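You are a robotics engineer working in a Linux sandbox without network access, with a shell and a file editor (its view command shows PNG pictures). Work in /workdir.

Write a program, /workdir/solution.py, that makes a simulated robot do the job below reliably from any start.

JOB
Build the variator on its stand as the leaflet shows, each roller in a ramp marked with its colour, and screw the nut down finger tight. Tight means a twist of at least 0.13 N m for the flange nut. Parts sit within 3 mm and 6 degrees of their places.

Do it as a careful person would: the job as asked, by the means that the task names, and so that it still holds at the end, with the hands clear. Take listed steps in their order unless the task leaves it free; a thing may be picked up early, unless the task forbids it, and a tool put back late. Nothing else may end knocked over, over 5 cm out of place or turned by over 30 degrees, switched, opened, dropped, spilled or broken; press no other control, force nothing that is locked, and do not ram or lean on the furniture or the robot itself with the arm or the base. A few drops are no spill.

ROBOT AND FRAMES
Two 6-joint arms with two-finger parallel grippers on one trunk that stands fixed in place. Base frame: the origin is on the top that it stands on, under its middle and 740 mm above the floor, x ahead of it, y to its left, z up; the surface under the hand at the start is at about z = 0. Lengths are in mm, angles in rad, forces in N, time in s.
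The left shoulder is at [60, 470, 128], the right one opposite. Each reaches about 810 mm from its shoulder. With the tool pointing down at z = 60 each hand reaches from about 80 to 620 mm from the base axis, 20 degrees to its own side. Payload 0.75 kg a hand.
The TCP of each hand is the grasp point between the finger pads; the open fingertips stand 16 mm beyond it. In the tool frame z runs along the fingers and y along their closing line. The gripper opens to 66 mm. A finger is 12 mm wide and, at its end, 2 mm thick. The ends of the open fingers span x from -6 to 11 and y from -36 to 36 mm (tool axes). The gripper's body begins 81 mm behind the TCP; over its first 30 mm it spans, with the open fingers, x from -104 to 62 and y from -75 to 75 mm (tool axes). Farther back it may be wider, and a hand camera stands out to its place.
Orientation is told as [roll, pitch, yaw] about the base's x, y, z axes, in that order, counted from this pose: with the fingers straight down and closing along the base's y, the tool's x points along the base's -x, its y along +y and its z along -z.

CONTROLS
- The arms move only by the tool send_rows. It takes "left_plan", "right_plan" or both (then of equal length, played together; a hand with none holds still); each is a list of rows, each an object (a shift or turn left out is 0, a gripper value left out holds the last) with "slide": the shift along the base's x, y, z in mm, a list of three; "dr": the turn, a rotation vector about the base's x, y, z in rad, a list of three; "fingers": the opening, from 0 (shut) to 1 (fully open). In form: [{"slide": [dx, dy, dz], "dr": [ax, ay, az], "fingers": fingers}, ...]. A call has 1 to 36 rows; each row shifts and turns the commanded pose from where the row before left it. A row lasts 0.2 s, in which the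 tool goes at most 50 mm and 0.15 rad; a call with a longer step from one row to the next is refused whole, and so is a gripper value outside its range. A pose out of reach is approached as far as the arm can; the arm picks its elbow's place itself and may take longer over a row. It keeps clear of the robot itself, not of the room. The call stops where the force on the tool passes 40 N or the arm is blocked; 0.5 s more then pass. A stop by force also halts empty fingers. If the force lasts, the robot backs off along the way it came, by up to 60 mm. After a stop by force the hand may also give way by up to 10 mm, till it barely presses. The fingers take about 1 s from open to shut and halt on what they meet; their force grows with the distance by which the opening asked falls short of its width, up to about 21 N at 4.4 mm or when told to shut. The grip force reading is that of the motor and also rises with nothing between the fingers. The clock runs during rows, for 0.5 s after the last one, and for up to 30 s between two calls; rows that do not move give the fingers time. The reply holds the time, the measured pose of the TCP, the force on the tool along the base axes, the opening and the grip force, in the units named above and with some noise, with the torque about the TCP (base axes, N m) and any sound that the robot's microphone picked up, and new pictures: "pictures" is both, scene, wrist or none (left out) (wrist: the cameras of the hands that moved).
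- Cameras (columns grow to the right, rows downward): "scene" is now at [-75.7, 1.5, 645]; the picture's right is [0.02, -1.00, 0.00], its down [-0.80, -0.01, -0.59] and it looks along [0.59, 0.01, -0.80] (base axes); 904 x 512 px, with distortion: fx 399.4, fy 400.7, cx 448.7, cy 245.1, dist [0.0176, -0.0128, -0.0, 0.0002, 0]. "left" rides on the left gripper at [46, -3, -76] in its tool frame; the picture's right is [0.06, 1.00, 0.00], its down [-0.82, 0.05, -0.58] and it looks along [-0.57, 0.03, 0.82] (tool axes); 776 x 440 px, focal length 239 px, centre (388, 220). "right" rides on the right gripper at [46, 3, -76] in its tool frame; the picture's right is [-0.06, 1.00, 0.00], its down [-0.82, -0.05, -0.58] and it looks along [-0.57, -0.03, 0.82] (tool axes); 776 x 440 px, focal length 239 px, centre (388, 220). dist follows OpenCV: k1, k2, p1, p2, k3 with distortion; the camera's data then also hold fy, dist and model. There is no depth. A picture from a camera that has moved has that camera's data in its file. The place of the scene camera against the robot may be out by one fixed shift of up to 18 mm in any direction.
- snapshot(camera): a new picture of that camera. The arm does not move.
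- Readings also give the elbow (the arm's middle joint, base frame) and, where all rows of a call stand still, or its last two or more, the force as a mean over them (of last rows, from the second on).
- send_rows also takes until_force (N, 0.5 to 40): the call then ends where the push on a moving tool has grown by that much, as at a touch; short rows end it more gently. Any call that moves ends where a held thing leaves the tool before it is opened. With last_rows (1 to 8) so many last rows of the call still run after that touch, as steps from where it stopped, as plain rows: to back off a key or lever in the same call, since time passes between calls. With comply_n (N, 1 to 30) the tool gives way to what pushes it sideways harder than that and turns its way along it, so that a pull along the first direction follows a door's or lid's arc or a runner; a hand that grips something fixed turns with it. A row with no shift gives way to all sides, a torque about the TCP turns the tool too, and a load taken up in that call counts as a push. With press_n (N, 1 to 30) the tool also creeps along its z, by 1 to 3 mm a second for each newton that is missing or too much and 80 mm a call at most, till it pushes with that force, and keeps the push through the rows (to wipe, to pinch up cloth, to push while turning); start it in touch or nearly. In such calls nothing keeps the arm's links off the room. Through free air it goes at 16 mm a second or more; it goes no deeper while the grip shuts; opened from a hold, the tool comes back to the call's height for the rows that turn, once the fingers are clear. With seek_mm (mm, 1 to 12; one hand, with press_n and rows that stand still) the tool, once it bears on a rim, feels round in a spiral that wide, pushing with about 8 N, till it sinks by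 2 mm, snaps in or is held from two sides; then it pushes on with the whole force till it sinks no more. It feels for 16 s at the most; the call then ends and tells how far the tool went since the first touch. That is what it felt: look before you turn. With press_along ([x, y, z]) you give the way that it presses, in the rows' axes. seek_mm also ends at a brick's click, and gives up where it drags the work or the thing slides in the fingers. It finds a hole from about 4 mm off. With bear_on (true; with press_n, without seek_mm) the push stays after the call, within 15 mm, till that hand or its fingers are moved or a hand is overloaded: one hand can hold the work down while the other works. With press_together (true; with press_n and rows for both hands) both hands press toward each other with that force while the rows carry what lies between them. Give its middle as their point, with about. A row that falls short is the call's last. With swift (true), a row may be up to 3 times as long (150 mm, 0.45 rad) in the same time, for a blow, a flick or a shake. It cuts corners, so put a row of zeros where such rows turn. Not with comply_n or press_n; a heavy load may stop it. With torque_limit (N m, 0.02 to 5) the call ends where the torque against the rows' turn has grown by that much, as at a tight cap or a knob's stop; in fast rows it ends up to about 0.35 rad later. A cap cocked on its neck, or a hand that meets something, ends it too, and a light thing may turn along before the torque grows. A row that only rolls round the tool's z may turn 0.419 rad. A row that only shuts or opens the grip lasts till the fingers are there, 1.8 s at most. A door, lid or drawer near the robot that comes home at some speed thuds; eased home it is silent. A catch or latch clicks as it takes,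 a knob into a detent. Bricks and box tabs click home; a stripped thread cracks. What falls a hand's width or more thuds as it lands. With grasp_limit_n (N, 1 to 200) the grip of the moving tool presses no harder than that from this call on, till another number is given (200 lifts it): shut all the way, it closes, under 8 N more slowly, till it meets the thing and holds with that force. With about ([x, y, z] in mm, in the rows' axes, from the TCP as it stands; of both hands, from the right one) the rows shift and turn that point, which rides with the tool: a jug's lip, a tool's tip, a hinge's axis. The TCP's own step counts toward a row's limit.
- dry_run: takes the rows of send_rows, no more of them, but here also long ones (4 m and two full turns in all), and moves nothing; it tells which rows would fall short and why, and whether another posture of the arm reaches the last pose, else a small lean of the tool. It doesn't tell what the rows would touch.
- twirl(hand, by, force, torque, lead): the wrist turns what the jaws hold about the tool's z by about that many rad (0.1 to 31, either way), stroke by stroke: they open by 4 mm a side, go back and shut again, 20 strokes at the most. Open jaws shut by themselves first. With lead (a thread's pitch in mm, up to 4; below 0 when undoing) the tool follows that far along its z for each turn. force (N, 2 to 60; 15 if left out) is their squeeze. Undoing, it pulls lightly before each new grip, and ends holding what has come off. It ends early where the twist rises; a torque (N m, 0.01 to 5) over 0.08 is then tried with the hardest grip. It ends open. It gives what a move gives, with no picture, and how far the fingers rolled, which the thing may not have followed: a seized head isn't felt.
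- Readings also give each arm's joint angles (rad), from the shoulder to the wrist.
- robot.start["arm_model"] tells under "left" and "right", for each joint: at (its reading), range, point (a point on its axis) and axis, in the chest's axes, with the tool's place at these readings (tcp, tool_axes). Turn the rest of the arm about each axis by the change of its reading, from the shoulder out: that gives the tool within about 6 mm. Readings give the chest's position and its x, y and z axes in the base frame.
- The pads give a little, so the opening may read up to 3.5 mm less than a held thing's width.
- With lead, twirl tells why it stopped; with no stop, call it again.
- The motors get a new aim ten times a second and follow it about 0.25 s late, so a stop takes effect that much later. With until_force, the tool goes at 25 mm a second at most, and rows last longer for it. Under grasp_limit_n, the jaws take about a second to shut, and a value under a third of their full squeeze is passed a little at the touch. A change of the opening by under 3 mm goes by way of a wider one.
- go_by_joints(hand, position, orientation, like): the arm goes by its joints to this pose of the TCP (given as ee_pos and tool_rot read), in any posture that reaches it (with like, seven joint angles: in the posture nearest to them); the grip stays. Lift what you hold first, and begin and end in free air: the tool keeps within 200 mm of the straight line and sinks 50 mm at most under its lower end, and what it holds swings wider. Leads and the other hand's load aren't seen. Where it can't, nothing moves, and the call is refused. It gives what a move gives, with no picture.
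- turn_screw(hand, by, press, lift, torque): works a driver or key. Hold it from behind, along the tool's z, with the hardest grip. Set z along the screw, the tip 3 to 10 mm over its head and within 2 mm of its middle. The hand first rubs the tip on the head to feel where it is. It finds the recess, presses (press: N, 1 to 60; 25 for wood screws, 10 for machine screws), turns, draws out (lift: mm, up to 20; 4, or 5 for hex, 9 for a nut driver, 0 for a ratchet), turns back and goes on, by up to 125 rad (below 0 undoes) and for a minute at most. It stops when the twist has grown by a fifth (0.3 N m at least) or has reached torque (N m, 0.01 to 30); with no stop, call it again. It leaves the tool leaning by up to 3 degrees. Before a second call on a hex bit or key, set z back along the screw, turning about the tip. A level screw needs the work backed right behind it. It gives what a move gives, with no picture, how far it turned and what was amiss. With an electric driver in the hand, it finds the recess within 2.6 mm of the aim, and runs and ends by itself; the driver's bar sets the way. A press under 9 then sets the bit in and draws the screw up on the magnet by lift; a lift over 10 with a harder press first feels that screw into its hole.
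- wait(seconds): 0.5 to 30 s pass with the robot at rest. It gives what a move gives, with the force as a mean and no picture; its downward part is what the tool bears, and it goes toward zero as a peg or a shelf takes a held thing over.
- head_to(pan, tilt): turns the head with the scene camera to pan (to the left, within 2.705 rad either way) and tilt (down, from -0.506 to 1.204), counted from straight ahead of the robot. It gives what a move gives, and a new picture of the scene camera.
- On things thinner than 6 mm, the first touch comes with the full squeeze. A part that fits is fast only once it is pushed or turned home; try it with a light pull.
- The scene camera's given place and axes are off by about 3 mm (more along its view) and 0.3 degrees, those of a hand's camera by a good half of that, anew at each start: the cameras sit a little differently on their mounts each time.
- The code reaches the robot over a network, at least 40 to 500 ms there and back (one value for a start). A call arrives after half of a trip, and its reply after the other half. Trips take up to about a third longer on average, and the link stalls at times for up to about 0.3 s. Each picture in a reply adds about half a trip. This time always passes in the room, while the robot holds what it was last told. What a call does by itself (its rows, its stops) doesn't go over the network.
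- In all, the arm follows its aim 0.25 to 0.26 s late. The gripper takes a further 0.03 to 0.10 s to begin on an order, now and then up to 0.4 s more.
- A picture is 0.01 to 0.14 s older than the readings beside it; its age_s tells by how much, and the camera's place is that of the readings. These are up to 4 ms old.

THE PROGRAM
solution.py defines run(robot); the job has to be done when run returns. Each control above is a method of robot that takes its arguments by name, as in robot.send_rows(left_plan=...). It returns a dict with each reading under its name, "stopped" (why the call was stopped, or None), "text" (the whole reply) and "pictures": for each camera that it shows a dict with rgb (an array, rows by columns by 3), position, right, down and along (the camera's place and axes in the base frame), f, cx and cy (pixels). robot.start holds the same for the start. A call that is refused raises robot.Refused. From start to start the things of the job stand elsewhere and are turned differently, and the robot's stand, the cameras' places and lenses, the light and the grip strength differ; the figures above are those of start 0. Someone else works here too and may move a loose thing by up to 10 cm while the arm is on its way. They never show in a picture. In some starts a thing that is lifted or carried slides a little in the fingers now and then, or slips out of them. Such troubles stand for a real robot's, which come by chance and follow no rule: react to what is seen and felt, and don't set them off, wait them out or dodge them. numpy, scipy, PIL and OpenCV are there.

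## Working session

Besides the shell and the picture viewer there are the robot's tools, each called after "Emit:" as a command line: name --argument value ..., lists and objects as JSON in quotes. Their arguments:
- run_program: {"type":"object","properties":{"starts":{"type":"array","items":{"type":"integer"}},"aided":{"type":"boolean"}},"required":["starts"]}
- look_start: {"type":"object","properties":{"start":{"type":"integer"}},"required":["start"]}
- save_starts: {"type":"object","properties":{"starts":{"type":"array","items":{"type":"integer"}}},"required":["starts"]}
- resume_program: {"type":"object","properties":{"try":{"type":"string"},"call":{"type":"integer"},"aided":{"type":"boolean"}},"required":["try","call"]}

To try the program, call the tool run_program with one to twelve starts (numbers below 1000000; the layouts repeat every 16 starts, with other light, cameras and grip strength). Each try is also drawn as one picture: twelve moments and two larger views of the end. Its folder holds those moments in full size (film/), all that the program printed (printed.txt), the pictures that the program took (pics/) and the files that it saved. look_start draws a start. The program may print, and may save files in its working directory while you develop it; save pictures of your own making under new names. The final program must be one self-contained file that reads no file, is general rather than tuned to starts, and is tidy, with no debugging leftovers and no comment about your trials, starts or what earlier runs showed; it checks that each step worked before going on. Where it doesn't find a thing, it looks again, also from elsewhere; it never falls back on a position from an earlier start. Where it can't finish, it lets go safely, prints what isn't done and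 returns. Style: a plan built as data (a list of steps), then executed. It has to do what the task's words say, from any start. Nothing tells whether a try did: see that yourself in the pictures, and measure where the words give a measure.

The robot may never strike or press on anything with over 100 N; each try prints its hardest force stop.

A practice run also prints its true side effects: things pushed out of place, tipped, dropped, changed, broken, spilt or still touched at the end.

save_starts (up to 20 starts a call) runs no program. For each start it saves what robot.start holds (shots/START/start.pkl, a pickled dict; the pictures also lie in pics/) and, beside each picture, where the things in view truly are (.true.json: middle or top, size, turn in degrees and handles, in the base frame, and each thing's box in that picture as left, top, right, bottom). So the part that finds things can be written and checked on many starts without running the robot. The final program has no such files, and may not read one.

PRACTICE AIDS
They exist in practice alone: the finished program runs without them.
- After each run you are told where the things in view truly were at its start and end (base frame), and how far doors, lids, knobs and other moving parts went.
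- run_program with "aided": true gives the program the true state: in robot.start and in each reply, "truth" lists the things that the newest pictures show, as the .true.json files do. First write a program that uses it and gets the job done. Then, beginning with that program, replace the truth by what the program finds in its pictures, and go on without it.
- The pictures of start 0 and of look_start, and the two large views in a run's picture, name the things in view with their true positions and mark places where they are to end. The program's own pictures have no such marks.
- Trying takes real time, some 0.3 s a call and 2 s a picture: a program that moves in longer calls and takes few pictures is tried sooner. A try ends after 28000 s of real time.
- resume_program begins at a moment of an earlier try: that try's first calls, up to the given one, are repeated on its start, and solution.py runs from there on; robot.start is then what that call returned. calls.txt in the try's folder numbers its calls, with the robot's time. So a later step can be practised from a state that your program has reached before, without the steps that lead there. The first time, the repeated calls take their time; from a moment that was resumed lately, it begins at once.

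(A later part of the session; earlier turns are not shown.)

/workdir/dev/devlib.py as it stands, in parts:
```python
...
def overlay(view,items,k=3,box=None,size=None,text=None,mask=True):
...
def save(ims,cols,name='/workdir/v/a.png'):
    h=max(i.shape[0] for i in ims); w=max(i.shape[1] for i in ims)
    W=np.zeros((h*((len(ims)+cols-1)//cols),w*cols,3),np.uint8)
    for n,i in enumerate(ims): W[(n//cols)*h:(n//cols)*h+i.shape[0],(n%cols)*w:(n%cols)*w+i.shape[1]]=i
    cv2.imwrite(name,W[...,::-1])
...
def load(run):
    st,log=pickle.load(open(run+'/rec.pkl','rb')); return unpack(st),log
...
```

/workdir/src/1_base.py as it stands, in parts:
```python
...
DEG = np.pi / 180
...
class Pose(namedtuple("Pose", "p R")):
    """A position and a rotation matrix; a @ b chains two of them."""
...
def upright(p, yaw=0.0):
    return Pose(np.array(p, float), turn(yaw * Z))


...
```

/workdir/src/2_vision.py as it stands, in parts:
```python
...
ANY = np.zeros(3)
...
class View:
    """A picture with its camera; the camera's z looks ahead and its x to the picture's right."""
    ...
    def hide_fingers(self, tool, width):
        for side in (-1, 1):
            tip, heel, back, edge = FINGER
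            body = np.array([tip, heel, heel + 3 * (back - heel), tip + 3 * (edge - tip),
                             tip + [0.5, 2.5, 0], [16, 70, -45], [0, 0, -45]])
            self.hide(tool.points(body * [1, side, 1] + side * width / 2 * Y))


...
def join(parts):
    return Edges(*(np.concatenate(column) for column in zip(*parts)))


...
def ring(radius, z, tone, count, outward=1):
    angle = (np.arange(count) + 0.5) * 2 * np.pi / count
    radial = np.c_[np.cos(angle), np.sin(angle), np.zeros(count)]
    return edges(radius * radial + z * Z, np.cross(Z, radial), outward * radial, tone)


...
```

```bash
cd /workdir && ls -R src dev | head -50 && cat src/1_base.py src/2_vision.py src/3_shapes.py
```

```text
dev:
an1.py
an2.py
an3.py
an4.py
an5.py
an6.py
an7.py
an8.py
b1.py
b2.py
devlib.py
exp1.py
exp2.py
exph.py
hooks.py
kin.py
pnp.pkl
vis0.py

src:
1_base.py
2_vision.py
3_shapes.py
4_arm.py
"""Builds the variator on its stand: sleeve, pulley, red and green rollers, ramp plate, flange nut.

The scene camera gives the rough places of the parts. The hand cameras then fit edge models of
the parts and of the stand, and every grip and every fit is steered by those pictures. The right
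hand assembles; the left one passes over what lies beyond the right one's reach.
Lengths are in mm and angles in rad; z = 0 is the table.
"""
from collections import namedtuple

import cv2
import numpy as np
from scipy.optimize import least_squares
from scipy.spatial.transform import Rotation

X, Y, Z = np.eye(3)
TOOL_DOWN = np.diag([-1.0, 1.0, -1.0])
DEG = np.pi / 180


class Failed(Exception):
    """A step could not be done."""


# ---------------------------------------------------------------- geometry

def turn(vector):
    return Rotation.from_rotvec(vector).as_matrix()


def turn_vector(matrix):
    return Rotation.from_matrix(matrix).as_rotvec()


def unit(v):
    return v / np.maximum(np.linalg.norm(v, axis=-1, keepdims=True), 1e-12)


def norm(v):
    return float(np.linalg.norm(v))


def wrap(angle, period=2 * np.pi):
    return (angle + period / 2) % period - period / 2


def heading(v):
    return float(np.arctan2(v[1], v[0]))


def toward(angle):
    return np.array([np.cos(angle), np.sin(angle), 0.0])


def flat(v):
    return np.array([v[0], v[1], 0.0])


def swing(a, b):
    """The least turn that takes direction a to direction b."""
    axis = np.cross(a, b)
    if norm(axis) < 1e-9:
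        axis = np.cross(a, X if abs(a[0]) < 0.9 else Y)
    return turn(unit(axis) * np.arctan2(norm(np.cross(a, b)), a @ b))


class Pose(namedtuple("Pose", "p R")):
    """A position and a rotation matrix; a @ b chains two of them."""

    def __matmul__(self, other):
        return Pose(self.p + self.R @ other.p, self.R @ other.R)

    def inverse(self):
        return Pose(-self.R.T @ self.p, self.R.T)

    def points(self, local):
        return np.asarray(local) @ self.R.T + self.p

    def shifted(self, by):
        return Pose(self.p + by, self.R)

    def at_height(self, z):
        return Pose(flat(self.p) + z * Z, self.R)

    @property
    def axis(self):
        return self.R[:, 2]

    @property
    def tilt(self):
        return float(np.arccos(np.clip(self.R[2, 2], -1, 1)))

    @property
    def yaw(self):
        return float(np.arctan2(self.R[1, 0] - self.R[0, 1], self.R[0, 0] + self.R[1, 1]))


def upright(p, yaw=0.0):
    return Pose(np.array(p, float), turn(yaw * Z))


def tool_turn(yaw, lean=0.0):
    """The tool pointing down; a lean over 0 swings the fingertips away from the hand camera."""
    return turn(yaw * Z) @ turn(-lean * Y) @ TOOL_DOWN


# ---------------------------------------------------------------- pictures and edge fitting

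# Colour steps from the inside of an edge to its outside; ANY takes a step of any kind.
ANY = np.zeros(3)
LIGHT = unit(np.array([1.0, 1.0, 1.0]))
DARK = -LIGHT
BLUE = unit(np.array([-1.0, 0.0, 1.0]))
RED = unit(np.array([1.0, -1.6, 0.5]))
GREEN = unit(np.array([-1.0, 1.0, 0.0]))
BRASS = unit(np.array([0.4, 0.6, -1.0]))

# Corners of a finger's gripping face in the tool frame, y counted outward from that face.
FINGER = np.array([[8.9, 0.1, 17.2], [-1.2, -0.1, 16.5], [-11.8, 3.0, -11.5], [11.5, 17.3, -5.7]])
FINGERTIP = np.array([3.8, 0.0, 16.5])

# Samples of a thing's edges: points, tangents, outward directions and colour steps.
Edges = namedtuple("Edges", "points along out tone")
# A fitted pose, with the share of its edges that were found and the number that were in view.
Fit = namedtuple("Fit", "pose share count")


class View:
    """A picture with its camera; the camera's z looks ahead and its x to the picture's right."""

    def __init__(self, picture, camera=None):
        self.rgb = np.asarray(picture["rgb"], np.float32)
        self.camera = camera or camera_of(picture)
        self.focal = np.array([picture["f"], picture.get("fy", picture["f"])], float)
        self.centre = np.array([picture["cx"], picture["cy"]], float) - 0.5
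        self.dist = np.array(picture.get("dist", np.zeros(5)), float)
        self.clear = np.ones(self.rgb.shape[:2], np.float32)

    def project(self, points):
        local = (points - self.camera.p) @ self.camera.R
        xy = local[..., :2] / np.maximum(local[..., 2:], 1.0)
        if self.dist.any():
            k1, k2, p1, p2, k3 = self.dist
            x, y = xy[..., 0], xy[..., 1]
            r2 = np.minimum(x * x + y * y, 3.0)
            gain = 1 + r2 * (k1 + r2 * (k2 + r2 * k3))
            xy = np.stack([x * gain + 2 * p1 * x * y + p2 * (r2 + 2 * x * x),
                           y * gain + 2 * p2 * x * y + p1 * (r2 + 2 * y * y)], -1)
        return xy * self.focal + self.centre

    def sees(self, pixels):
        return sample(self.clear, pixels) > 0.99

    def hide(self, points, margin=2):
        """Masks the picture of the convex body around these points."""
        hull = cv2.convexHull(np.clip(self.project(points), -4000, 4000).round().astype(np.int32))
        cv2.fillConvexPoly(self.clear, hull, 0)
        cv2.polylines(self.clear, [hull], True, 0, 2 * margin + 1)

    def hide_fingers(self, tool, width):
        for side in (-1, 1):
            tip, heel, back, edge = FINGER
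            body = np.array([tip, heel, heel + 3 * (back - heel), tip + 3 * (edge - tip),
                             tip + [0.5, 2.5, 0], [16, 70, -45], [0, 0, -45]])
            self.hide(tool.points(body * [1, side, 1] + side * width / 2 * Y))


def camera_of(picture):
    axes = np.array([picture["right"], picture["down"], picture["along"]], float).T
    return Pose(np.array(picture["position"], float), turn(turn_vector(axes)))


def sample(image, pixels):
    """The image at these pixels, interpolated; zero outside it."""
    rows = np.asarray(pixels, np.float32).reshape(-1, 2)
    padded = np.concatenate([rows, np.zeros((-len(rows) % 512, 2), np.float32)]).reshape(-1, 512, 2)
    values = cv2.remap(image, padded, None, cv2.INTER_LINEAR).reshape((-1,) + image.shape[2:])
    return values[:len(rows)].reshape(np.shape(pixels)[:-1] + image.shape[2:])


def edges(points, along, out, tone):
    points = np.atleast_2d(points)
    return Edges(points, *(np.broadcast_to(v, points.shape) for v in (along, out, tone)))


def join(parts):
    return Edges(*(np.concatenate(column) for column in zip(*parts)))


def keep(part, wanted):
    return Edges(*(column[wanted] for column in part))


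def line(a, b, out, tone, count, inset=0.1):
    a, b = np.array(a, float), np.array(b, float)
    return edges(a + np.linspace(inset, 1 - inset, count)[:, None] * (b - a), unit(b - a), out, tone)


def ring(radius, z, tone, count, outward=1):
    angle = (np.arange(count) + 0.5) * 2 * np.pi / count
    radial = np.c_[np.cos(angle), np.sin(angle), np.zeros(count)]
    return edges(radius * radial + z * Z, np.cross(Z, radial), outward * radial, tone)


def near_side(part, eye, near=True):
    """Those samples of a ring that lie on the side of its cylinder which the eye sees."""
    facing = np.sum((eye - part.points) * unit(part.points * [1, 1, 0]), 1) > 0
    return keep(part, facing == near)


def flanks(radius, z0, z1, eye, tone, count):
    """The two outlines of a cylinder's side."""
    half = np.arccos(min(radius / max(norm(eye[:2]), 1e-6), 1.0))
    normals = [toward(heading(eye) + side * half) for side in (-1, 1)]
    both = join([line(radius * n + z0 * Z, radius * n + z1 * Z, n, tone, count) for n in normals])
    return keep(both, np.full(2 * count, half > 0.3))


def unhidden(part, eye, radius, z0, z1):
    """Those samples which a cylinder about the z axis does not hide from the eye."""
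    rise = eye[2] - part.points[:, 2:]
    ends = np.clip((np.array([z0, z1]) - part.points[:, 2:]) / np.where(abs(rise) < 1e-6, 1e-6, rise), 0, 1)
    run = eye[:2] - part.points[:, :2]
    closest = -np.sum(part.points[:, :2] * run, 1) / np.maximum(np.sum(run * run, 1), 1e-9)
    t = np.clip(closest, ends.min(1), ends.max(1))
    inside = np.linalg.norm(part.points[:, :2] + t[:, None] * run, axis=1) < radius
    return keep(part, ~inside | (ends[:, 0] == ends[:, 1]))


def outline(view, shape, pose):
    """A shape's edges as this view would show them, with their pixels and outward normals."""
    part = shape(pose.inverse().points(view.camera.p))
    pixels = view.project(pose.points(part.points))
    along = view.project(pose.points(part.points + 0.1 * part.along)) - pixels
    out = view.project(pose.points(part.points + 0.1 * part.out)) - pixels
    normals = unit(along[:, ::-1] * [1, -1])
    normals *= np.where(np.sum(normals * out, 1, keepdims=True) < 0, -1, 1)
    return part, pixels, normals


def step_strength(change, tone):
    """How much of the wanted colour step there is in these changes of colour."""
    signed = np.maximum(-np.sum(change * tone, -1), 0)
    return np.where(np.any(tone != 0, -1), signed, np.linalg.norm(change, axis=-1))


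def find_edges(view, pixels, normals, tone, reach):
    """For each sample: how far along its normal the likeliest edge lies, and its strength."""
    offsets = np.arange(-reach - 1, reach + 1.01, 0.5)
    across = pixels[:, None] + normals[:, None] * offsets[:, None]
    sideways = (normals[:, ::-1] * [1, -1])[:, None]
    colours = sum(sample(view.rgb, across + k * sideways) for k in (-1, 0, 1)) / 3
    strength = step_strength(colours[:, 2:] - colours[:, :-2], tone[:, None])
    offsets, across = offsets[2:-2], across[:, 2:-2]
    before, middle, after = strength[:, :-2], strength[:, 1:-1], strength[:, 2:]
    crest = (middle >= before) & (middle > after) & view.sees(across)
    merit = crest * np.sqrt(middle) * np.exp(-0.5 * (offsets / reach) ** 2)
    best = (np.arange(len(pixels)), merit.argmax(1))
    bend = np.minimum(before[best] - 2 * middle[best] + after[best], -1e-6)
    shift = offsets[best[1]] + np.clip(0.25 * (before[best] - after[best]) / bend, -0.5, 0.5)
    return shift, middle[best] * crest[best]


def fit_shape(view, shape, guess, slack, reaches=(6, 4, 3, 2, 2), prior=None):
    """Fits a shape's edges to the picture. slack: how far it may lie from the prior, along and
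    about x, y and z."""
    pose, prior = guess, prior or guess
    stiffness = 1 / np.array(slack, float)
    for reach in reaches:
        part, pixels, normals = outline(view, shape, pose)
        seen = view.sees(pixels)
        if seen.sum() < 8:
            return Fit(guess, 0.0, 0)
        part, pixels, normals = keep(part, seen), pixels[seen], normals[seen]
        shift, strength = find_edges(view, pixels, normals, part.tone, reach)
        found = pixels + normals * shift[:, None]
        trust = np.clip((strength - 3) / 12, 0, 1)
        for scale in np.array([0.5, 0.3, 0.2, 0.2]) * reach:
            points = pose.points(part.points)
            pixels = view.project(points)
            miss = np.sum((found - pixels) * normals, 1)
            slope = np.stack([np.sum((view.project(points + 0.01 * a) - pixels) * normals, 1) / 0.01
                              for a in (X, Y, Z)], 1)
            slope = np.c_[slope, np.cross(points - pose.p, slope)]
            weight = trust / (1 + (miss / scale) ** 2) ** 2
            off = np.r_[prior.p - pose.p, turn_vector(prior.R @ pose.R.T)]
            step = np.linalg.solve(slope.T @ (slope * weight[:, None]) + np.diag(stiffness ** 2),
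                                   slope.T @ (weight * miss) + stiffness ** 2 * off)
            pose = Pose(pose.p + step[:3], turn(step[3:]) @ pose.R)
    return Fit(pose, float(np.mean((abs(miss) < 0.8) & (strength > 5))), len(miss))


def scan(view, shape, poses, shifts, blur=1.2):
    """How well the shape's edges meet the picture's at each pose (rows) and shift (columns)."""
    smooth = cv2.GaussianBlur(view.rgb, (0, 0), blur)
    du, dv = (cv2.Sobel(smooth, cv2.CV_32F, dx, 1 - dx, ksize=1) / 2 for dx in (1, 0))
    size = np.sqrt(np.sum(du * du + dv * dv, 2, keepdims=True)) + 4.0
    du, dv = du / size * view.clear[..., None], dv / size * view.clear[..., None]
    scores = []
    for pose in poses:
        part, _, normals = outline(view, shape, pose)
        pixels = view.project(pose.points(part.points) + shifts[:, None])
        change = sample(du, pixels) * normals[:, :1] + sample(dv, pixels) * normals[:, 1:]
        seen = sample(view.clear, pixels).sum(1)
        scores.append(step_strength(change, part.tone).sum(1) / np.maximum(seen, 0.6 * len(normals)))
    return np.array(scores)


def disc(radius, step):
    """Level shifts on a grid, out to this radius."""
    ticks = np.arange(-np.floor(radius / step), radius / step + 0.01) * step
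    grid = np.stack(np.meshgrid(ticks, ticks, [0.0]), -1).reshape(-1, 3)
    return grid[np.linalg.norm(grid, axis=1) <= radius]


# ---------------------------------------------------------------- the things, as edge models
# Each takes the eye's place in the thing's own frame, whose origin is the middle of its foot.

BOARD_TOP = 10.0


def stand_base(eye):
    sides = []
    for normal, half, span in ((X, 50, 65), (-X, 50, 65), (Y, 65, 50), (-Y, 65, 50)):
        middle = half * normal + (0.0 if eye @ normal > half else 12.3) * Z
        across = span * np.cross(Z, normal)
        sides.append(line(middle - across, middle + across, normal, BLUE, 24, 0.05))
    return join(sides)


def shaft_end(eye):
    return join([flanks(5.95, 66, 74, eye, ANY, 5), near_side(ring(5.4, 75.6, ANY, 24), eye, False)])


def bare_stand(eye):
    low = join([stand_base(eye), ring(21.3, 21.5, -BLUE, 40), ring(13.1, 21.5, LIGHT, 24, -1)])
    return join([unhidden(low, eye, 8.5, 12, 77), flanks(7.3, 32, 60, eye, ANY, 10), shaft_end(eye)])


def fingertips(width):
    def shape(eye):
        parts = []
        for side in (-1, 1):
            tip, heel, back, edge = FINGER * [1, side, 1] + side * width / 2 * Y
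            parts += [line(tip, heel, -side * Y, DARK, 8, 0.2),
                      line(heel, heel + 0.6 * (back - heel), -side * Y, DARK, 16, 0.07),
                      line(tip, tip + 0.55 * (edge - tip), X + Z, DARK, 16)]
        return join(parts)
    return shape
```

```bash
cd /workdir && cat src/4_arm.py dev/hooks.py dev/exph.py dev/devlib.py dev/b1.py
```

```text
# ---------------------------------------------------------------- the arms

FULL_OPENING = 66.0
REACH = 580.0                                                  # shoulder to wrist, elbow still bent
PLAY = np.array([3.0, 17.0, 9.0, 5.0, 4.5, 4.0]) * 1e-3        # a joint lags its order by about this


class Dropped(Failed):
    """The hand has lost what it held."""


class Arm:
    """One arm. Its poses are true ones: the readings corrected by what its camera has measured."""

    def __init__(self, cell, side):
        start = cell.robot.start
        model = start["arm_model"][side]
        chest = Pose(np.array(start["chest position"]), np.array(start["chest axes"]).T)
        self.cell, self.side = cell, side
        self.used = [i for i, axis in enumerate(model["axis"]) if any(axis)]
        self.rest = np.array(model["at"])[self.used]
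        self.limits = np.array(model["range"])[self.used]
        self.pivots = chest.points(np.array(model["point"])[self.used])
        self.axes = unit(np.array(model["axis"])[self.used] @ chest.R.T)
        self.tool = chest @ Pose(np.array(model["tcp"]), turn(turn_vector(np.array(model["tool_axes"]).T)))
        self.shoulder = self.pivots[1]
        self.hand_length = norm(self.tool.p - self.pivots[4])
        self.errors = np.zeros(15)
        self.sightings = []
        self.play, self.sag = PLAY.copy(), np.zeros(6)
        self.read(start)
        self.order = self.q.copy()
        self.mount = self.chain(self.q)[0].inverse() @ camera_of(start["pictures"][side])

    # -- kinematics

    def chain(self, q):
        """The tool's pose at these joint angles, and its Jacobian."""
        link, axes, pivots = Pose(np.zeros(3), np.eye(3)), [], []
        turns = turn(self.axes * (q - self.rest)[:, None])
        for axis, pivot, R in zip(self.axes, self.pivots, turns):
            axes.append(link.R @ axis)
            pivots.append(link.points(pivot))
            link = link @ Pose(pivot - R @ pivot, R)
        tool = link @ self.tool
        return tool, np.r_[np.cross(axes, tool.p - np.array(pivots)).T, np.array(axes).T]

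    def solve(self, pose, q):
        """The joint angles near q that give this pose, or None."""
        for _ in range(40):
            tool, jacobian = self.chain(q)
            miss = np.r_[pose.p - tool.p, turn_vector(pose.R @ tool.R.T)]
            step = np.linalg.lstsq(jacobian, miss, rcond=1e-7)[0]
            q = q + step * min(1.0, 0.3 / max(abs(step).max(), 1e-12))
            if abs(step).max() < 1e-6:
                return q
        return None

    def true_pose(self, q, errors=None):
        """errors: six joint offsets, the base's shift, and the tool's shift and turn."""
        e = self.errors if errors is None else errors
        return (self.chain(q + e[:6])[0] @ Pose(e[9:12], turn(e[12:]))).shifted(e[6:9])

    def joints_for(self, pose, seed=None):
        """The readings at which the tool truly has this pose; None if it is out of reach."""
        e = self.errors
        plain = pose.shifted(-e[6:9]) @ Pose(e[9:12], turn(e[12:])).inverse()
        wrist = plain.p - self.hand_length * plain.axis - self.shoulder
        if norm(wrist) > REACH + 14:
            return None
        if seed is None:
            bearing = heading(wrist) * self.axes[0, 2]
            roll = wrap(heading(wrist) - heading(plain.R[:, 1]) + np.pi / 2) * (self.axes[5] @ self.tool.axis)
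            seed = np.array([bearing, 0.2, 1.3, 0.0, 1.5, roll])
        q = self.solve(plain, seed + e[:6])
        if q is None:
            return None
        q = q - e[:6]
        inside = np.all((q > self.limits[:, 0] + 0.03) & (q < self.limits[:, 1] - 0.03))
        return q if inside else None

    def reaches(self, *poses):
        return all(norm(pose.p - self.hand_length * pose.axis - self.shoulder) <= REACH
                   and self.joints_for(pose) is not None for pose in poses)

    def bearing(self, point):
        return heading(point - self.shoulder)

    def read(self, reply):
        angles = Rotation.from_euler("xyz", reply[self.side + "_tool_rot"])
        told = Pose(np.array(reply[self.side + "_ee_pos"], float), angles.as_matrix() @ TOOL_DOWN)
        rough = np.array(reply[self.side + "_joint angles"])[self.used]
        exact = self.solve(told, rough)
        self.q = exact if exact is not None and abs(exact - rough).max() < 0.02 else rough
        self.width = reply[self.side + "_width"]
        self.squeeze = reply[self.side + "_grasp_force"]
        self.picture = reply["pictures"].get(self.side) if reply.get("pictures") else None

    @property
    def pose(self):
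        return self.true_pose(self.q)

    def calibrate(self, camera):
        """Learns the arm's errors from one more true pose of its camera."""
        self.sightings.append((self.q.copy(), camera))
        spread = np.r_[np.array([1, 0.5, 0.7, 3, 3, 4]) * DEG, [5, 5, 3], [1, 1, 1], np.full(3, 0.2 * DEG)]

        def misses(errors):
            found = [(self.true_pose(q, errors), seen @ self.mount.inverse()) for q, seen in self.sightings]
            return np.concatenate([errors / spread] + [
                np.r_[(a.p - b.p) / 0.4, turn_vector(a.R @ b.R.T) / (0.12 * DEG)] for a, b in found])

        self.errors = least_squares(misses, self.errors, x_scale=spread).x

    # -- moving

    def track(self, goals, pace):
        """Joint angles along straight lines through the goals, a row apart."""
        track = [self.q]
        for goal in goals:
            first, begin = track[-1], self.true_pose(track[-1])
            last = self.joints_for(goal)
            if last is None:
                raise Failed(f"the {self.side} hand cannot reach {goal.p.round()}")
            turning = max(norm(turn_vector(goal.R @ begin.R.T)), abs(last - first)[3:].max())
            rows = int(np.ceil(max(norm(goal.p - begin.p) / pace, turning / 0.12, 1)))
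            for t in np.arange(1, rows) / rows:
                between = first + t * (last - first)
                wanted = Pose(begin.p + t * (goal.p - begin.p), self.true_pose(between).R)
                straight = self.joints_for(wanted, between)
                track.append(between if straight is None else straight)
            track.append(last)
        return np.array(track)

    def send(self, orders, opening=None, look=False):
        """Plays these joint orders as rows."""
        rows, poses = [], [self.chain(q)[0] for q in [self.order] + list(orders)]
        for a, b in zip(poses, poses[1:]):
            slide, dr = b.p - a.p, turn_vector(b.R @ a.R.T)
            parts = int(max(norm(slide) / 49, norm(dr) / 0.147)) + 1
            rows += [{"slide": (slide / parts).tolist(), "dr": (dr / parts).tolist()} for _ in range(parts)]
        if opening is not None:
            rows[0]["fingers"] = opening / FULL_OPENING
        for first in range(0, len(rows), 36):
            pictures = "wrist" if look and first + 36 >= len(rows) else "none"
            reply = self.cell.call("send_rows", pictures=pictures, **{self.side + "_plan": rows[first:first + 36]})
            if reply["stopped"]:
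                self.order = self.q + self.sag
                return reply["stopped"]
        self.order = orders[-1]
        return None

    def move(self, *goals, pace=35.0, opening=None, look=False, free=True):
        """Goes through these poses. Each joint is led by its friction, so that it keeps to the
        track, and is eased at the end. A free move, which touches nothing, also teaches that lead."""
        track = self.track(goals, pace)
        sense = np.sign(np.diff(track, axis=0)) * (np.ptp(track, axis=0) > 3e-4)
        orders = [track[0] + 0.8 * sense[0] * self.play] + list(track[1:] + sense * self.play)
        orders += [orders[-1], track[-1]]
        stopped = self.send([q + self.sag for q in orders], opening, look)
        if stopped:
            raise Failed(f"the {self.side} hand was stopped: {stopped}")
        if free:
            short = np.clip(track[-1] - self.q, -0.02, 0.02) * abs(sense[-1])
            self.sag += 0.55 * short
            self.play = np.clip(self.play + 0.3 * short * sense[-1], 0.3 * PLAY, 2.5 * PLAY)

    def settle(self, goal, within=0.4, look=False):
        """Goes to a pose and corrects until the readings agree with it."""
        for _ in range(5):
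            miss = goal.p - self.pose.p
            if norm(miss * [1, 1, 0.5]) < within and norm(turn_vector(goal.R @ self.pose.R.T)) < within * DEG:
                break
            self.move(goal, pace=12.0)
        return self.look() if look else None

    def set_fingers(self, opening):
        self.cell.call("send_rows", **{self.side + "_plan": [{"fingers": opening / FULL_OPENING}]})

    def look(self):
        if self.picture is None:
            self.cell.call("snapshot", camera=self.side)
        view = View(self.picture, self.pose @ self.mount)
        view.hide_fingers(self.pose, self.width)
        return view
import pickle, traceback
class Recorder:
    def __init__(s,robot):
        s.r=robot; s.start=robot.start; s.Refused=robot.Refused; s.log=[]; s.t=0
    def pack(s,r):
        r=dict(r); r['pictures']={k:{**p,'rgb':cv2.imencode('.png',p['rgb'])[1]} for k,p in (r.get('pictures') or {}).items()}; return r
    def __getattr__(s,name):
        def f(**a):
            r=getattr(s.r,name)(**a); s.log.append((name,a,s.pack(r))); s.t=r.get('t',s.t); return r
        return f
    def dump(s): pickle.dump((s.pack(s.start),s.log),open('rec.pkl','wb'))
def truth(r,name):
    return [t for t in r['truth'] if name in t['name']]
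class Cell:
    def __init__(self, robot):
        self.robot = robot
        self.arms = {side: Arm(self, side) for side in ("left", "right")}
    def call(self, control, **arguments):
        reply = getattr(self.robot, control)(**arguments)
        for arm in self.arms.values():
            arm.read(reply)
        self.last=reply
        return reply
S=upright([295,-60,10])
def calib(arm,poses):
    for n,g in enumerate(poses):
        arm.move(g,look=True,opening=66); v=arm.look()
        if n==0:
            v2=View(arm.picture,arm.mount)
            f=fit_shape(v2,fingertips(arm.width),upright([0,0,0]),[2,2,2,1e-4,1e-4,1e-4],(10,7,5,3,2,2))
            arm.mount=arm.mount.shifted(-f.pose.p); print('mount',f.pose.p,f.share); v=arm.look()
        sh=disc(40,2.5); ps=[upright(S.p,a*DEG) for a in range(-9,10,3)]
        sc=scan(v,stand_base,ps,sh,2.5); i,j=np.unravel_index(sc.argmax(),sc.shape)
        f=fit_shape(v,stand_base,ps[i].shifted(sh[j]),[20,20,20,.1,.1,.1],(14,10,6,4))
        f=fit_shape(v,bare_stand,f.pose,[20,20,20,.1,.1,.1],(6,4,3,2,2))
        print('stand',f.pose.p-S.p,np.degrees(turn_vector(f.pose.R)),f.share,f.count)
        arm.calibrate(S@f.pose.inverse()@v.camera)
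    print(np.degrees(arm.errors[:6]),arm.errors[6:12])
def run(robot):
    robot=Recorder(robot)
    import sys; out=sys.stdout; sys.stdout=open('out.txt','w')
    try: run0(robot)
    except Exception: traceback.print_exc(file=__import__('sys').stdout)
    sys.stdout.close(); sys.stdout=out; robot.dump()
import sys,glob,pickle,os,json
ns={}
SRC=sorted(glob.glob('/workdir/src/*.py'))
for f in SRC: exec(compile(open(f).read(),f,'exec'),globals())
np.set_printoptions(precision=2,suppress=True,linewidth=200)
def overlay(view,items,k=3,box=None,size=None,text=None,mask=True):
    im=np.clip(view.rgb,0,255)
    if mask: im=im*(0.6+0.4*view.clear[...,None])+(1-view.clear[...,None])*[0,0,40]
    im=np.clip(im,0,255).astype(np.uint8)
    px=[outline(view,s,p)[1] for s,p in items]
    if box is None:
        a=np.vstack(px); a=a[(a[:,0]>0)&(a[:,0]<im.shape[1])&(a[:,1]>0)&(a[:,1]<im.shape[0])]
        if len(a)==0: a=np.array([[0,0],[im.shape[1],im.shape[0]]])
        c=(a.min(0)+a.max(0))/2; h=max((a.max(0)-a.min(0)).max()/2+12,30); box=(int(c[0]-h),int(c[1]-h),int(c[0]+h),int(c[1]+h))
    x0,y0,x1,y1=box
    if size: k=size/(x1-x0)
    M=np.array([[k,0,(0.5-x0)*k-.5],[0,k,(0.5-y0)*k-.5]])
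    im=cv2.warpAffine(im,M,(int((x1-x0)*k),int((y1-y0)*k)),flags=cv2.INTER_CUBIC)
    for n,p in enumerate(px):
        for u in p@M[:,:2].T+M[:,2]:
            if np.all(abs(u)<1e4): cv2.circle(im,(int(u[0]*16),int(u[1]*16)),20,[(255,0,255),(0,255,255),(255,255,0),(0,0,255)][n%4],-1,cv2.LINE_AA,4)
    if text: cv2.putText(im,text,(4,16),0,0.5,(0,0,0),3); cv2.putText(im,text,(4,16),0,0.5,(255,255,255),1)
    return im
def save(ims,cols,name='/workdir/v/a.png'):
    h=max(i.shape[0] for i in ims); w=max(i.shape[1] for i in ims)
    W=np.zeros((h*((len(ims)+cols-1)//cols),w*cols,3),np.uint8)
    for n,i in enumerate(ims): W[(n//cols)*h:(n//cols)*h+i.shape[0],(n%cols)*w:(n%cols)*w+i.shape[1]]=i
    cv2.imwrite(name,W[...,::-1])
def read_pose(r,h): return Pose(np.array(r[h+'_ee_pos']),Rotation.from_euler('xyz',r[h+'_tool_rot']).as_matrix()@TOOL_DOWN)
def bundle(mk,par,free,views,poses,slack,iters=(3,2,2,2),verbose=True):
    """mk(par)->shape; joint fit of dims and poses (poses have priors)"""
    par=dict(par); prior=list(poses); poses=list(poses); st=1/np.array(slack,float)
    for reach in iters:
        H=np.zeros((len(free),)*2); g=np.zeros(len(free)); sh=[]
        for i,v in enumerate(views):
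            f=fit_shape(v,mk(par),poses[i],slack,(reach+1,reach,reach),prior[i]); poses[i]=pose=f.pose; sh.append(f.share)
            part,px,nm=outline(v,mk(par),pose); seen=v.sees(px)
            s,stg=find_edges(v,px,nm,part.tone,reach)
            w=seen*np.clip((stg-3)/12,0,1)/(1+(s/(0.35*reach))**2)**2
            pts=pose.points(part.points)
            A=np.stack([np.sum((v.project(pts+.01*a)-px)*nm,1)/.01 for a in(X,Y,Z)],1); A=np.c_[A,np.cross(pts-pose.p,A)]
            B=[]
            for k in free:
                for e in(1e-4,-1e-4,1e-6):
                    p2=outline(v,mk({**par,k:par[k]+e}),pose)[1]
                    if p2.shape==px.shape: break
                B.append(np.sum((p2-px)*nm,1)/e)
            B=np.array(B).T
            AA=A.T@(A*w[:,None])+np.diag(st**2); AB=A.T@(B*w[:,None])
            ga=A.T@(w*s)+st**2*np.r_[prior[i].p-pose.p,turn_vector(prior[i].R@pose.R.T)]
            H+=B.T@(B*w[:,None])-AB.T@np.linalg.solve(AA,AB); g+=B.T@(w*s)-AB.T@np.linalg.solve(AA,ga)
        d=np.linalg.solve(H+np.eye(len(free))*.3,g)
        for k,x in zip(free,d): par[k]+=x
    if verbose: print({k:round(float(par[k]),2) for k in free},'share',np.round(np.percentile(sh,[0,50]),2))
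    poses=[fit_shape(v,mk(par),p,slack,(3,2,2),q).pose for v,p,q in zip(views,poses,prior)]
    return par,poses
def unpack(r):
    r=dict(r); r['pictures']={k:{**p,'rgb':cv2.imdecode(p['rgb'],1)} for k,p in r['pictures'].items()}; return r
def load(run):
    st,log=pickle.load(open(run+'/rec.pkl','rb')); return unpack(st),log
class FakeCell:
    def __init__(s,st): s.robot=s; s.start=st
import sys; sys.path.insert(0,'dev')
from devlib import *
def mk(d):
    def shape(eye):
        parts=[]
        for n,h,w in((X,d['a'],d['b']),(-X,d['a'],d['b']),(Y,d['b'],d['a']),(-Y,d['b'],d['a'])):
            t=np.cross(Z,n); z=(0 if eye@n>h else d['H'])*Z
            parts.append(line(n*h-t*w+z,n*h+t*w+z,n,BLUE,24,.05))
        parts+=[ring(d['ro'],d['hr'],-BLUE,40),ring(d['ri'],d['hr'],LIGHT,24,-1)]
        parts=[unhidden(join(parts),eye,8.5,12,78)]
        parts+=[flanks(d['rs'],32,60,eye,ANY,10),flanks(d['rt'],66,75,eye,ANY,5),near_side(ring(d['rt2'],d['ht'],ANY,24),eye,False)]
        return join(parts)
    return shape
par=dict(a=50,b=65,H=12,ro=22,ri=14,hr=20,rs=7.5,rt=6,rt2=5.5,ht=77)
out=pickle.load(open('dev/pnp.pkl','rb'))
for run in out:
    st,L=pickle.load(open(run+'/log.pkl','rb')); V=[]
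    for e in out[run]:
        if e[8]>70 and e[7]<.2 and L[e[0]][0]!='f':
            r=L[e[0]][4]; v=View(r['pictures'][e[1]]); v.hide_fingers(read_pose(r,e[1]),r[e[1]+'_width']); v.camera=Pose(e[10],e[9]); V.append(v)
    p,poses=bundle(mk,par,list(par)[1:],V,[upright([295,-60,10])]*len(V),[20,20,20,.2,.2,.2],(3,3,2,2,2))
    print(np.degrees([turn_vector(q.R) for q in poses]).mean(0),np.degrees([turn_vector(q.R) for q in poses]).std(0))
save([overlay(V[i],[(mk(p),poses[i])],size=600) for i in(1,13,20,21,23,24)],3)
```

View /workdir/start0/pics/000_scene.png

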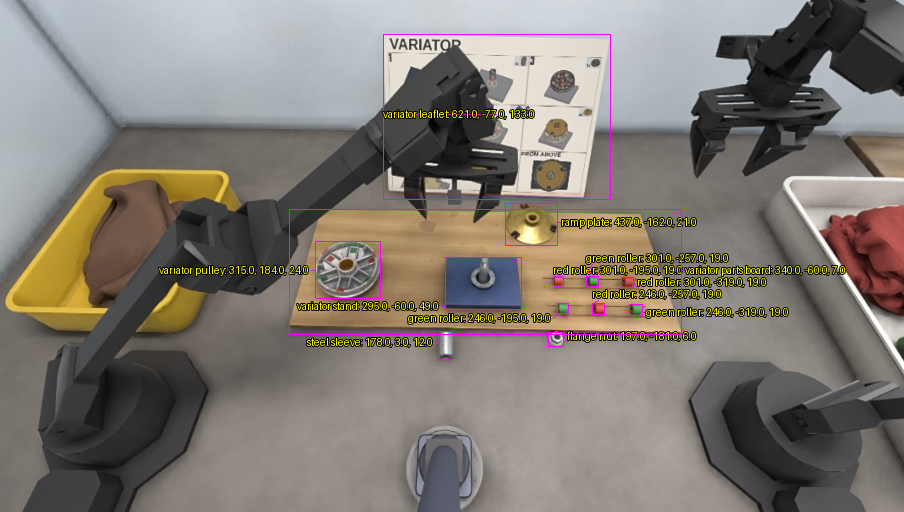

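```bash
cd /workdir && cat > dev/p0.py <<'E'
import sys; sys.path.insert(0,'dev')
from devlib import *
P=pickle.load(open('runs/007_start14/parts.pkl','rb'))
for i,e in enumerate(P): print(i,e[0],{k:v for k,v in e[1].items() if k not in('name','box')},e[2][0],e[4])
st,L=pickle.load(open('runs/004_start2/log.pkl','rb'))
print(len(L)); 
for l in L[:60]: print(l[0], [type(x).__name__ for x in l[1:]], list(l[-1]['pictures']) if isinstance(l[-1],dict) and 'pictures' in l[-1] else '')
E
python dev/p0.py; ls runs runs/004_start2 runs/004_start2/pics | head -80
```

```text
0 plate {'centre': [158.0, -37.0, 11.0], 'size': [101.0, 101.0, 23.0], 'yaw': 154.0, 'tilt': 0, 'foot_top_z': [0.0, 23.0]} [141.57 -81.47 170.12] 66.2
1 plate {'centre': [158.0, -37.0, 11.0], 'size': [101.0, 101.0, 23.0], 'yaw': 154.0, 'tilt': 0, 'foot_top_z': [0.0, 23.0]} [146.06 -83.84 120.4 ] 66.2
2 plate {'centre': [158.0, -37.0, 11.0], 'size': [101.0, 101.0, 23.0], 'yaw': 154.0, 'tilt': 0, 'foot_top_z': [0.0, 23.0]} [108.46 -42.07 116.49] 66.2
3 plate {'centre': [158.0, -37.0, 11.0], 'size': [101.0, 101.0, 23.0], 'yaw': 154.0, 'tilt': 0, 'foot_top_z': [0.0, 23.0]} [ 132.66 -128.93   94.76] 66.2
4 plate {'centre': [158.0, -37.0, 11.0], 'size': [101.0, 101.0, 23.0], 'yaw': 154.0, 'tilt': 0, 'foot_top_z': [0.0, 23.0]} [ 215.82 -110.63  101.55] 66.2
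5 plate {'centre': [158.0, -37.0, 11.0], 'size': [101.0, 101.0, 23.0], 'yaw': 154.0, 'tilt': 0, 'foot_top_z': [0.0, 23.0]} [154.03 -42.81 156.66] 66.2
6 nut {'centre': [433.0, 19.0, 16.0], 'size': [24.0, 24.0, 12.0], 'yaw': -43.0, 'tilt': 0, 'foot_top_z': [10.0, 22.0]} [368.39 -59.21  89.24] 66.2
7 nut {'centre': [433.0, 19.0, 16.0], 'size': [24.0, 24.0, 12.0], 'yaw': -43.0, 'tilt': 0, 'foot_top_z': [10.0, 22.0]} [452.29 -72.65  94.03] 66.2
8 red roller {'centre': [301.0, -195.0, 19.0], 'size': [18.0, 18.0, 14.0], 'yaw': 0.0, 'tilt': 90, 'foot_top_z': [9.0, 29.0]} [ 266.41 -229.28  181.95] 66.2
9 red roller {'centre': [301.0, -195.0, 19.0], 'size': [18.0, 18.0, 14.0], 'yaw': 0.0, 'tilt': 90, 'foot_top_z': [9.0, 29.0]} [ 267.5  -229.92  127.9 ] 66.2
10 red roller {'centre': [301.0, -195.0, 19.0], 'size': [18.0, 18.0, 14.0], 'yaw': 0.0, 'tilt': 90, 'foot_top_z': [9.0, 29.0]} [ 255.77 -175.94  124.67] 66.2
11 red roller {'centre': [301.0, -195.0, 19.0], 'size': [18.0, 18.0, 14.0], 'yaw': 0.0, 'tilt': 90, 'foot_top_z': [9.0, 29.0]} [ 236.47 -264.38  102.18] 66.2
12 red roller {'centre': [301.0, -195.0, 19.0], 'size': [18.0, 18.0, 14.0], 'yaw': 0.0, 'tilt': 90, 'foot_top_z': [9.0, 29.0]} [ 314.37 -290.2   104.12] 66.2
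13 red roller {'centre': [301.0, -195.0, 19.0], 'size': [18.0, 18.0, 14.0], 'yaw': 0.0, 'tilt': 90, 'foot_top_z': [9.0, 29.0]} [ 293.87 -197.56  159.24] 66.2
14 pulley {'centre': [426.0, -151.0, 24.0], 'size': [114.0, 114.0, 28.0], 'yaw': 179.0, 'tilt': 0, 'foot_top_z': [10.0, 38.0]} [ 386.73 -181.26  181.4 ] 66.2
15 pulley {'centre': [426.0, -151.0, 24.0], 'size': [114.0, 114.0, 28.0], 'yaw': 179.0, 'tilt': 0, 'foot_top_z': [10.0, 38.0]} [ 387.54 -180.67  135.6 ] 66.2
16 pulley {'centre': [426.0, -151.0, 24.0], 'size': [114.0, 114.0, 28.0], 'yaw': 179.0, 'tilt': 0, 'foot_top_z': [10.0, 38.0]} [ 385.21 -124.62  131.4 ] 66.2
17 pulley {'centre': [426.0, -151.0, 24.0], 'size': [114.0, 114.0, 28.0], 'yaw': 179.0, 'tilt': 0, 'foot_top_z': [10.0, 38.0]} [ 352.91 -209.91  108.64] 66.2
18 pulley {'centre': [426.0, -151.0, 24.0], 'size': [114.0, 114.0, 28.0], 'yaw': 179.0, 'tilt': 0, 'foot_top_z': [10.0, 38.0]} [ 426.96 -246.08  115.95] 66.2
runs:
002_start19
004_start2
005_start2
006_start12
006_start2
006_start5
007_start14
008_start14
009_start14
010_start14

runs/004_start2:
calls.txt
film
film.png
log.pkl
pics
printed.txt
solution.py

runs/004_start2/pics:
000_left.json
000_left.png
000_right.json
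000_right.png
000_scene.json
000_scene.png
002_left.json
002_left.png
003_left.json
003_left.png
005_left.json
005_left.png
006_left.json
006_left.png
007_left.json
007_left.png
009_left.json
009_left.png
013_right.json
013_right.png
014_right.json
014_right.png
016_right.json
016_right.png
017_right.json
017_right.png
018_right.json
018_right.png
021_right.json
021_right.png
022_right.json
022_right.png
024_right.json
024_right.png
028_right.json
028_right.png
032_right.json
032_right.pngTraceback (most recent call last):
  File "/workdir/dev/p0.py", line 5, in <module>
    st,L=pickle.load(open('runs/004_start2/log.pkl','rb'))
    ^^^^
ValueError: too many values to unpack (expected 2)
```

```bash
cd /workdir && cat > dev/p0.py <<'E'
import sys; sys.path.insert(0,'dev')
from devlib import *
P=pickle.load(open('runs/007_start14/parts.pkl','rb'))
def pv(i):
    n,t,c,tool,w,pic=P[i]
    v=View(pic,Pose(*c)); v.hide_fingers(Pose(*tool),w)
    return v,upright(np.r_[t['centre'][:2],t['foot_top_z'][0]],t['yaw']*DEG)
if __name__=='__main__':
    ims=[]
    for i in (14,15,16,17,18):
        v,p=pv(i); ims.append(overlay(v,[(lambda e:join([ring(57,18,ANY,24),ring(16,28,ANY,12)]),p)],size=660,mask=False))
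    save(ims,3)
E
python dev/p0.py
```

```text
(no output)
```

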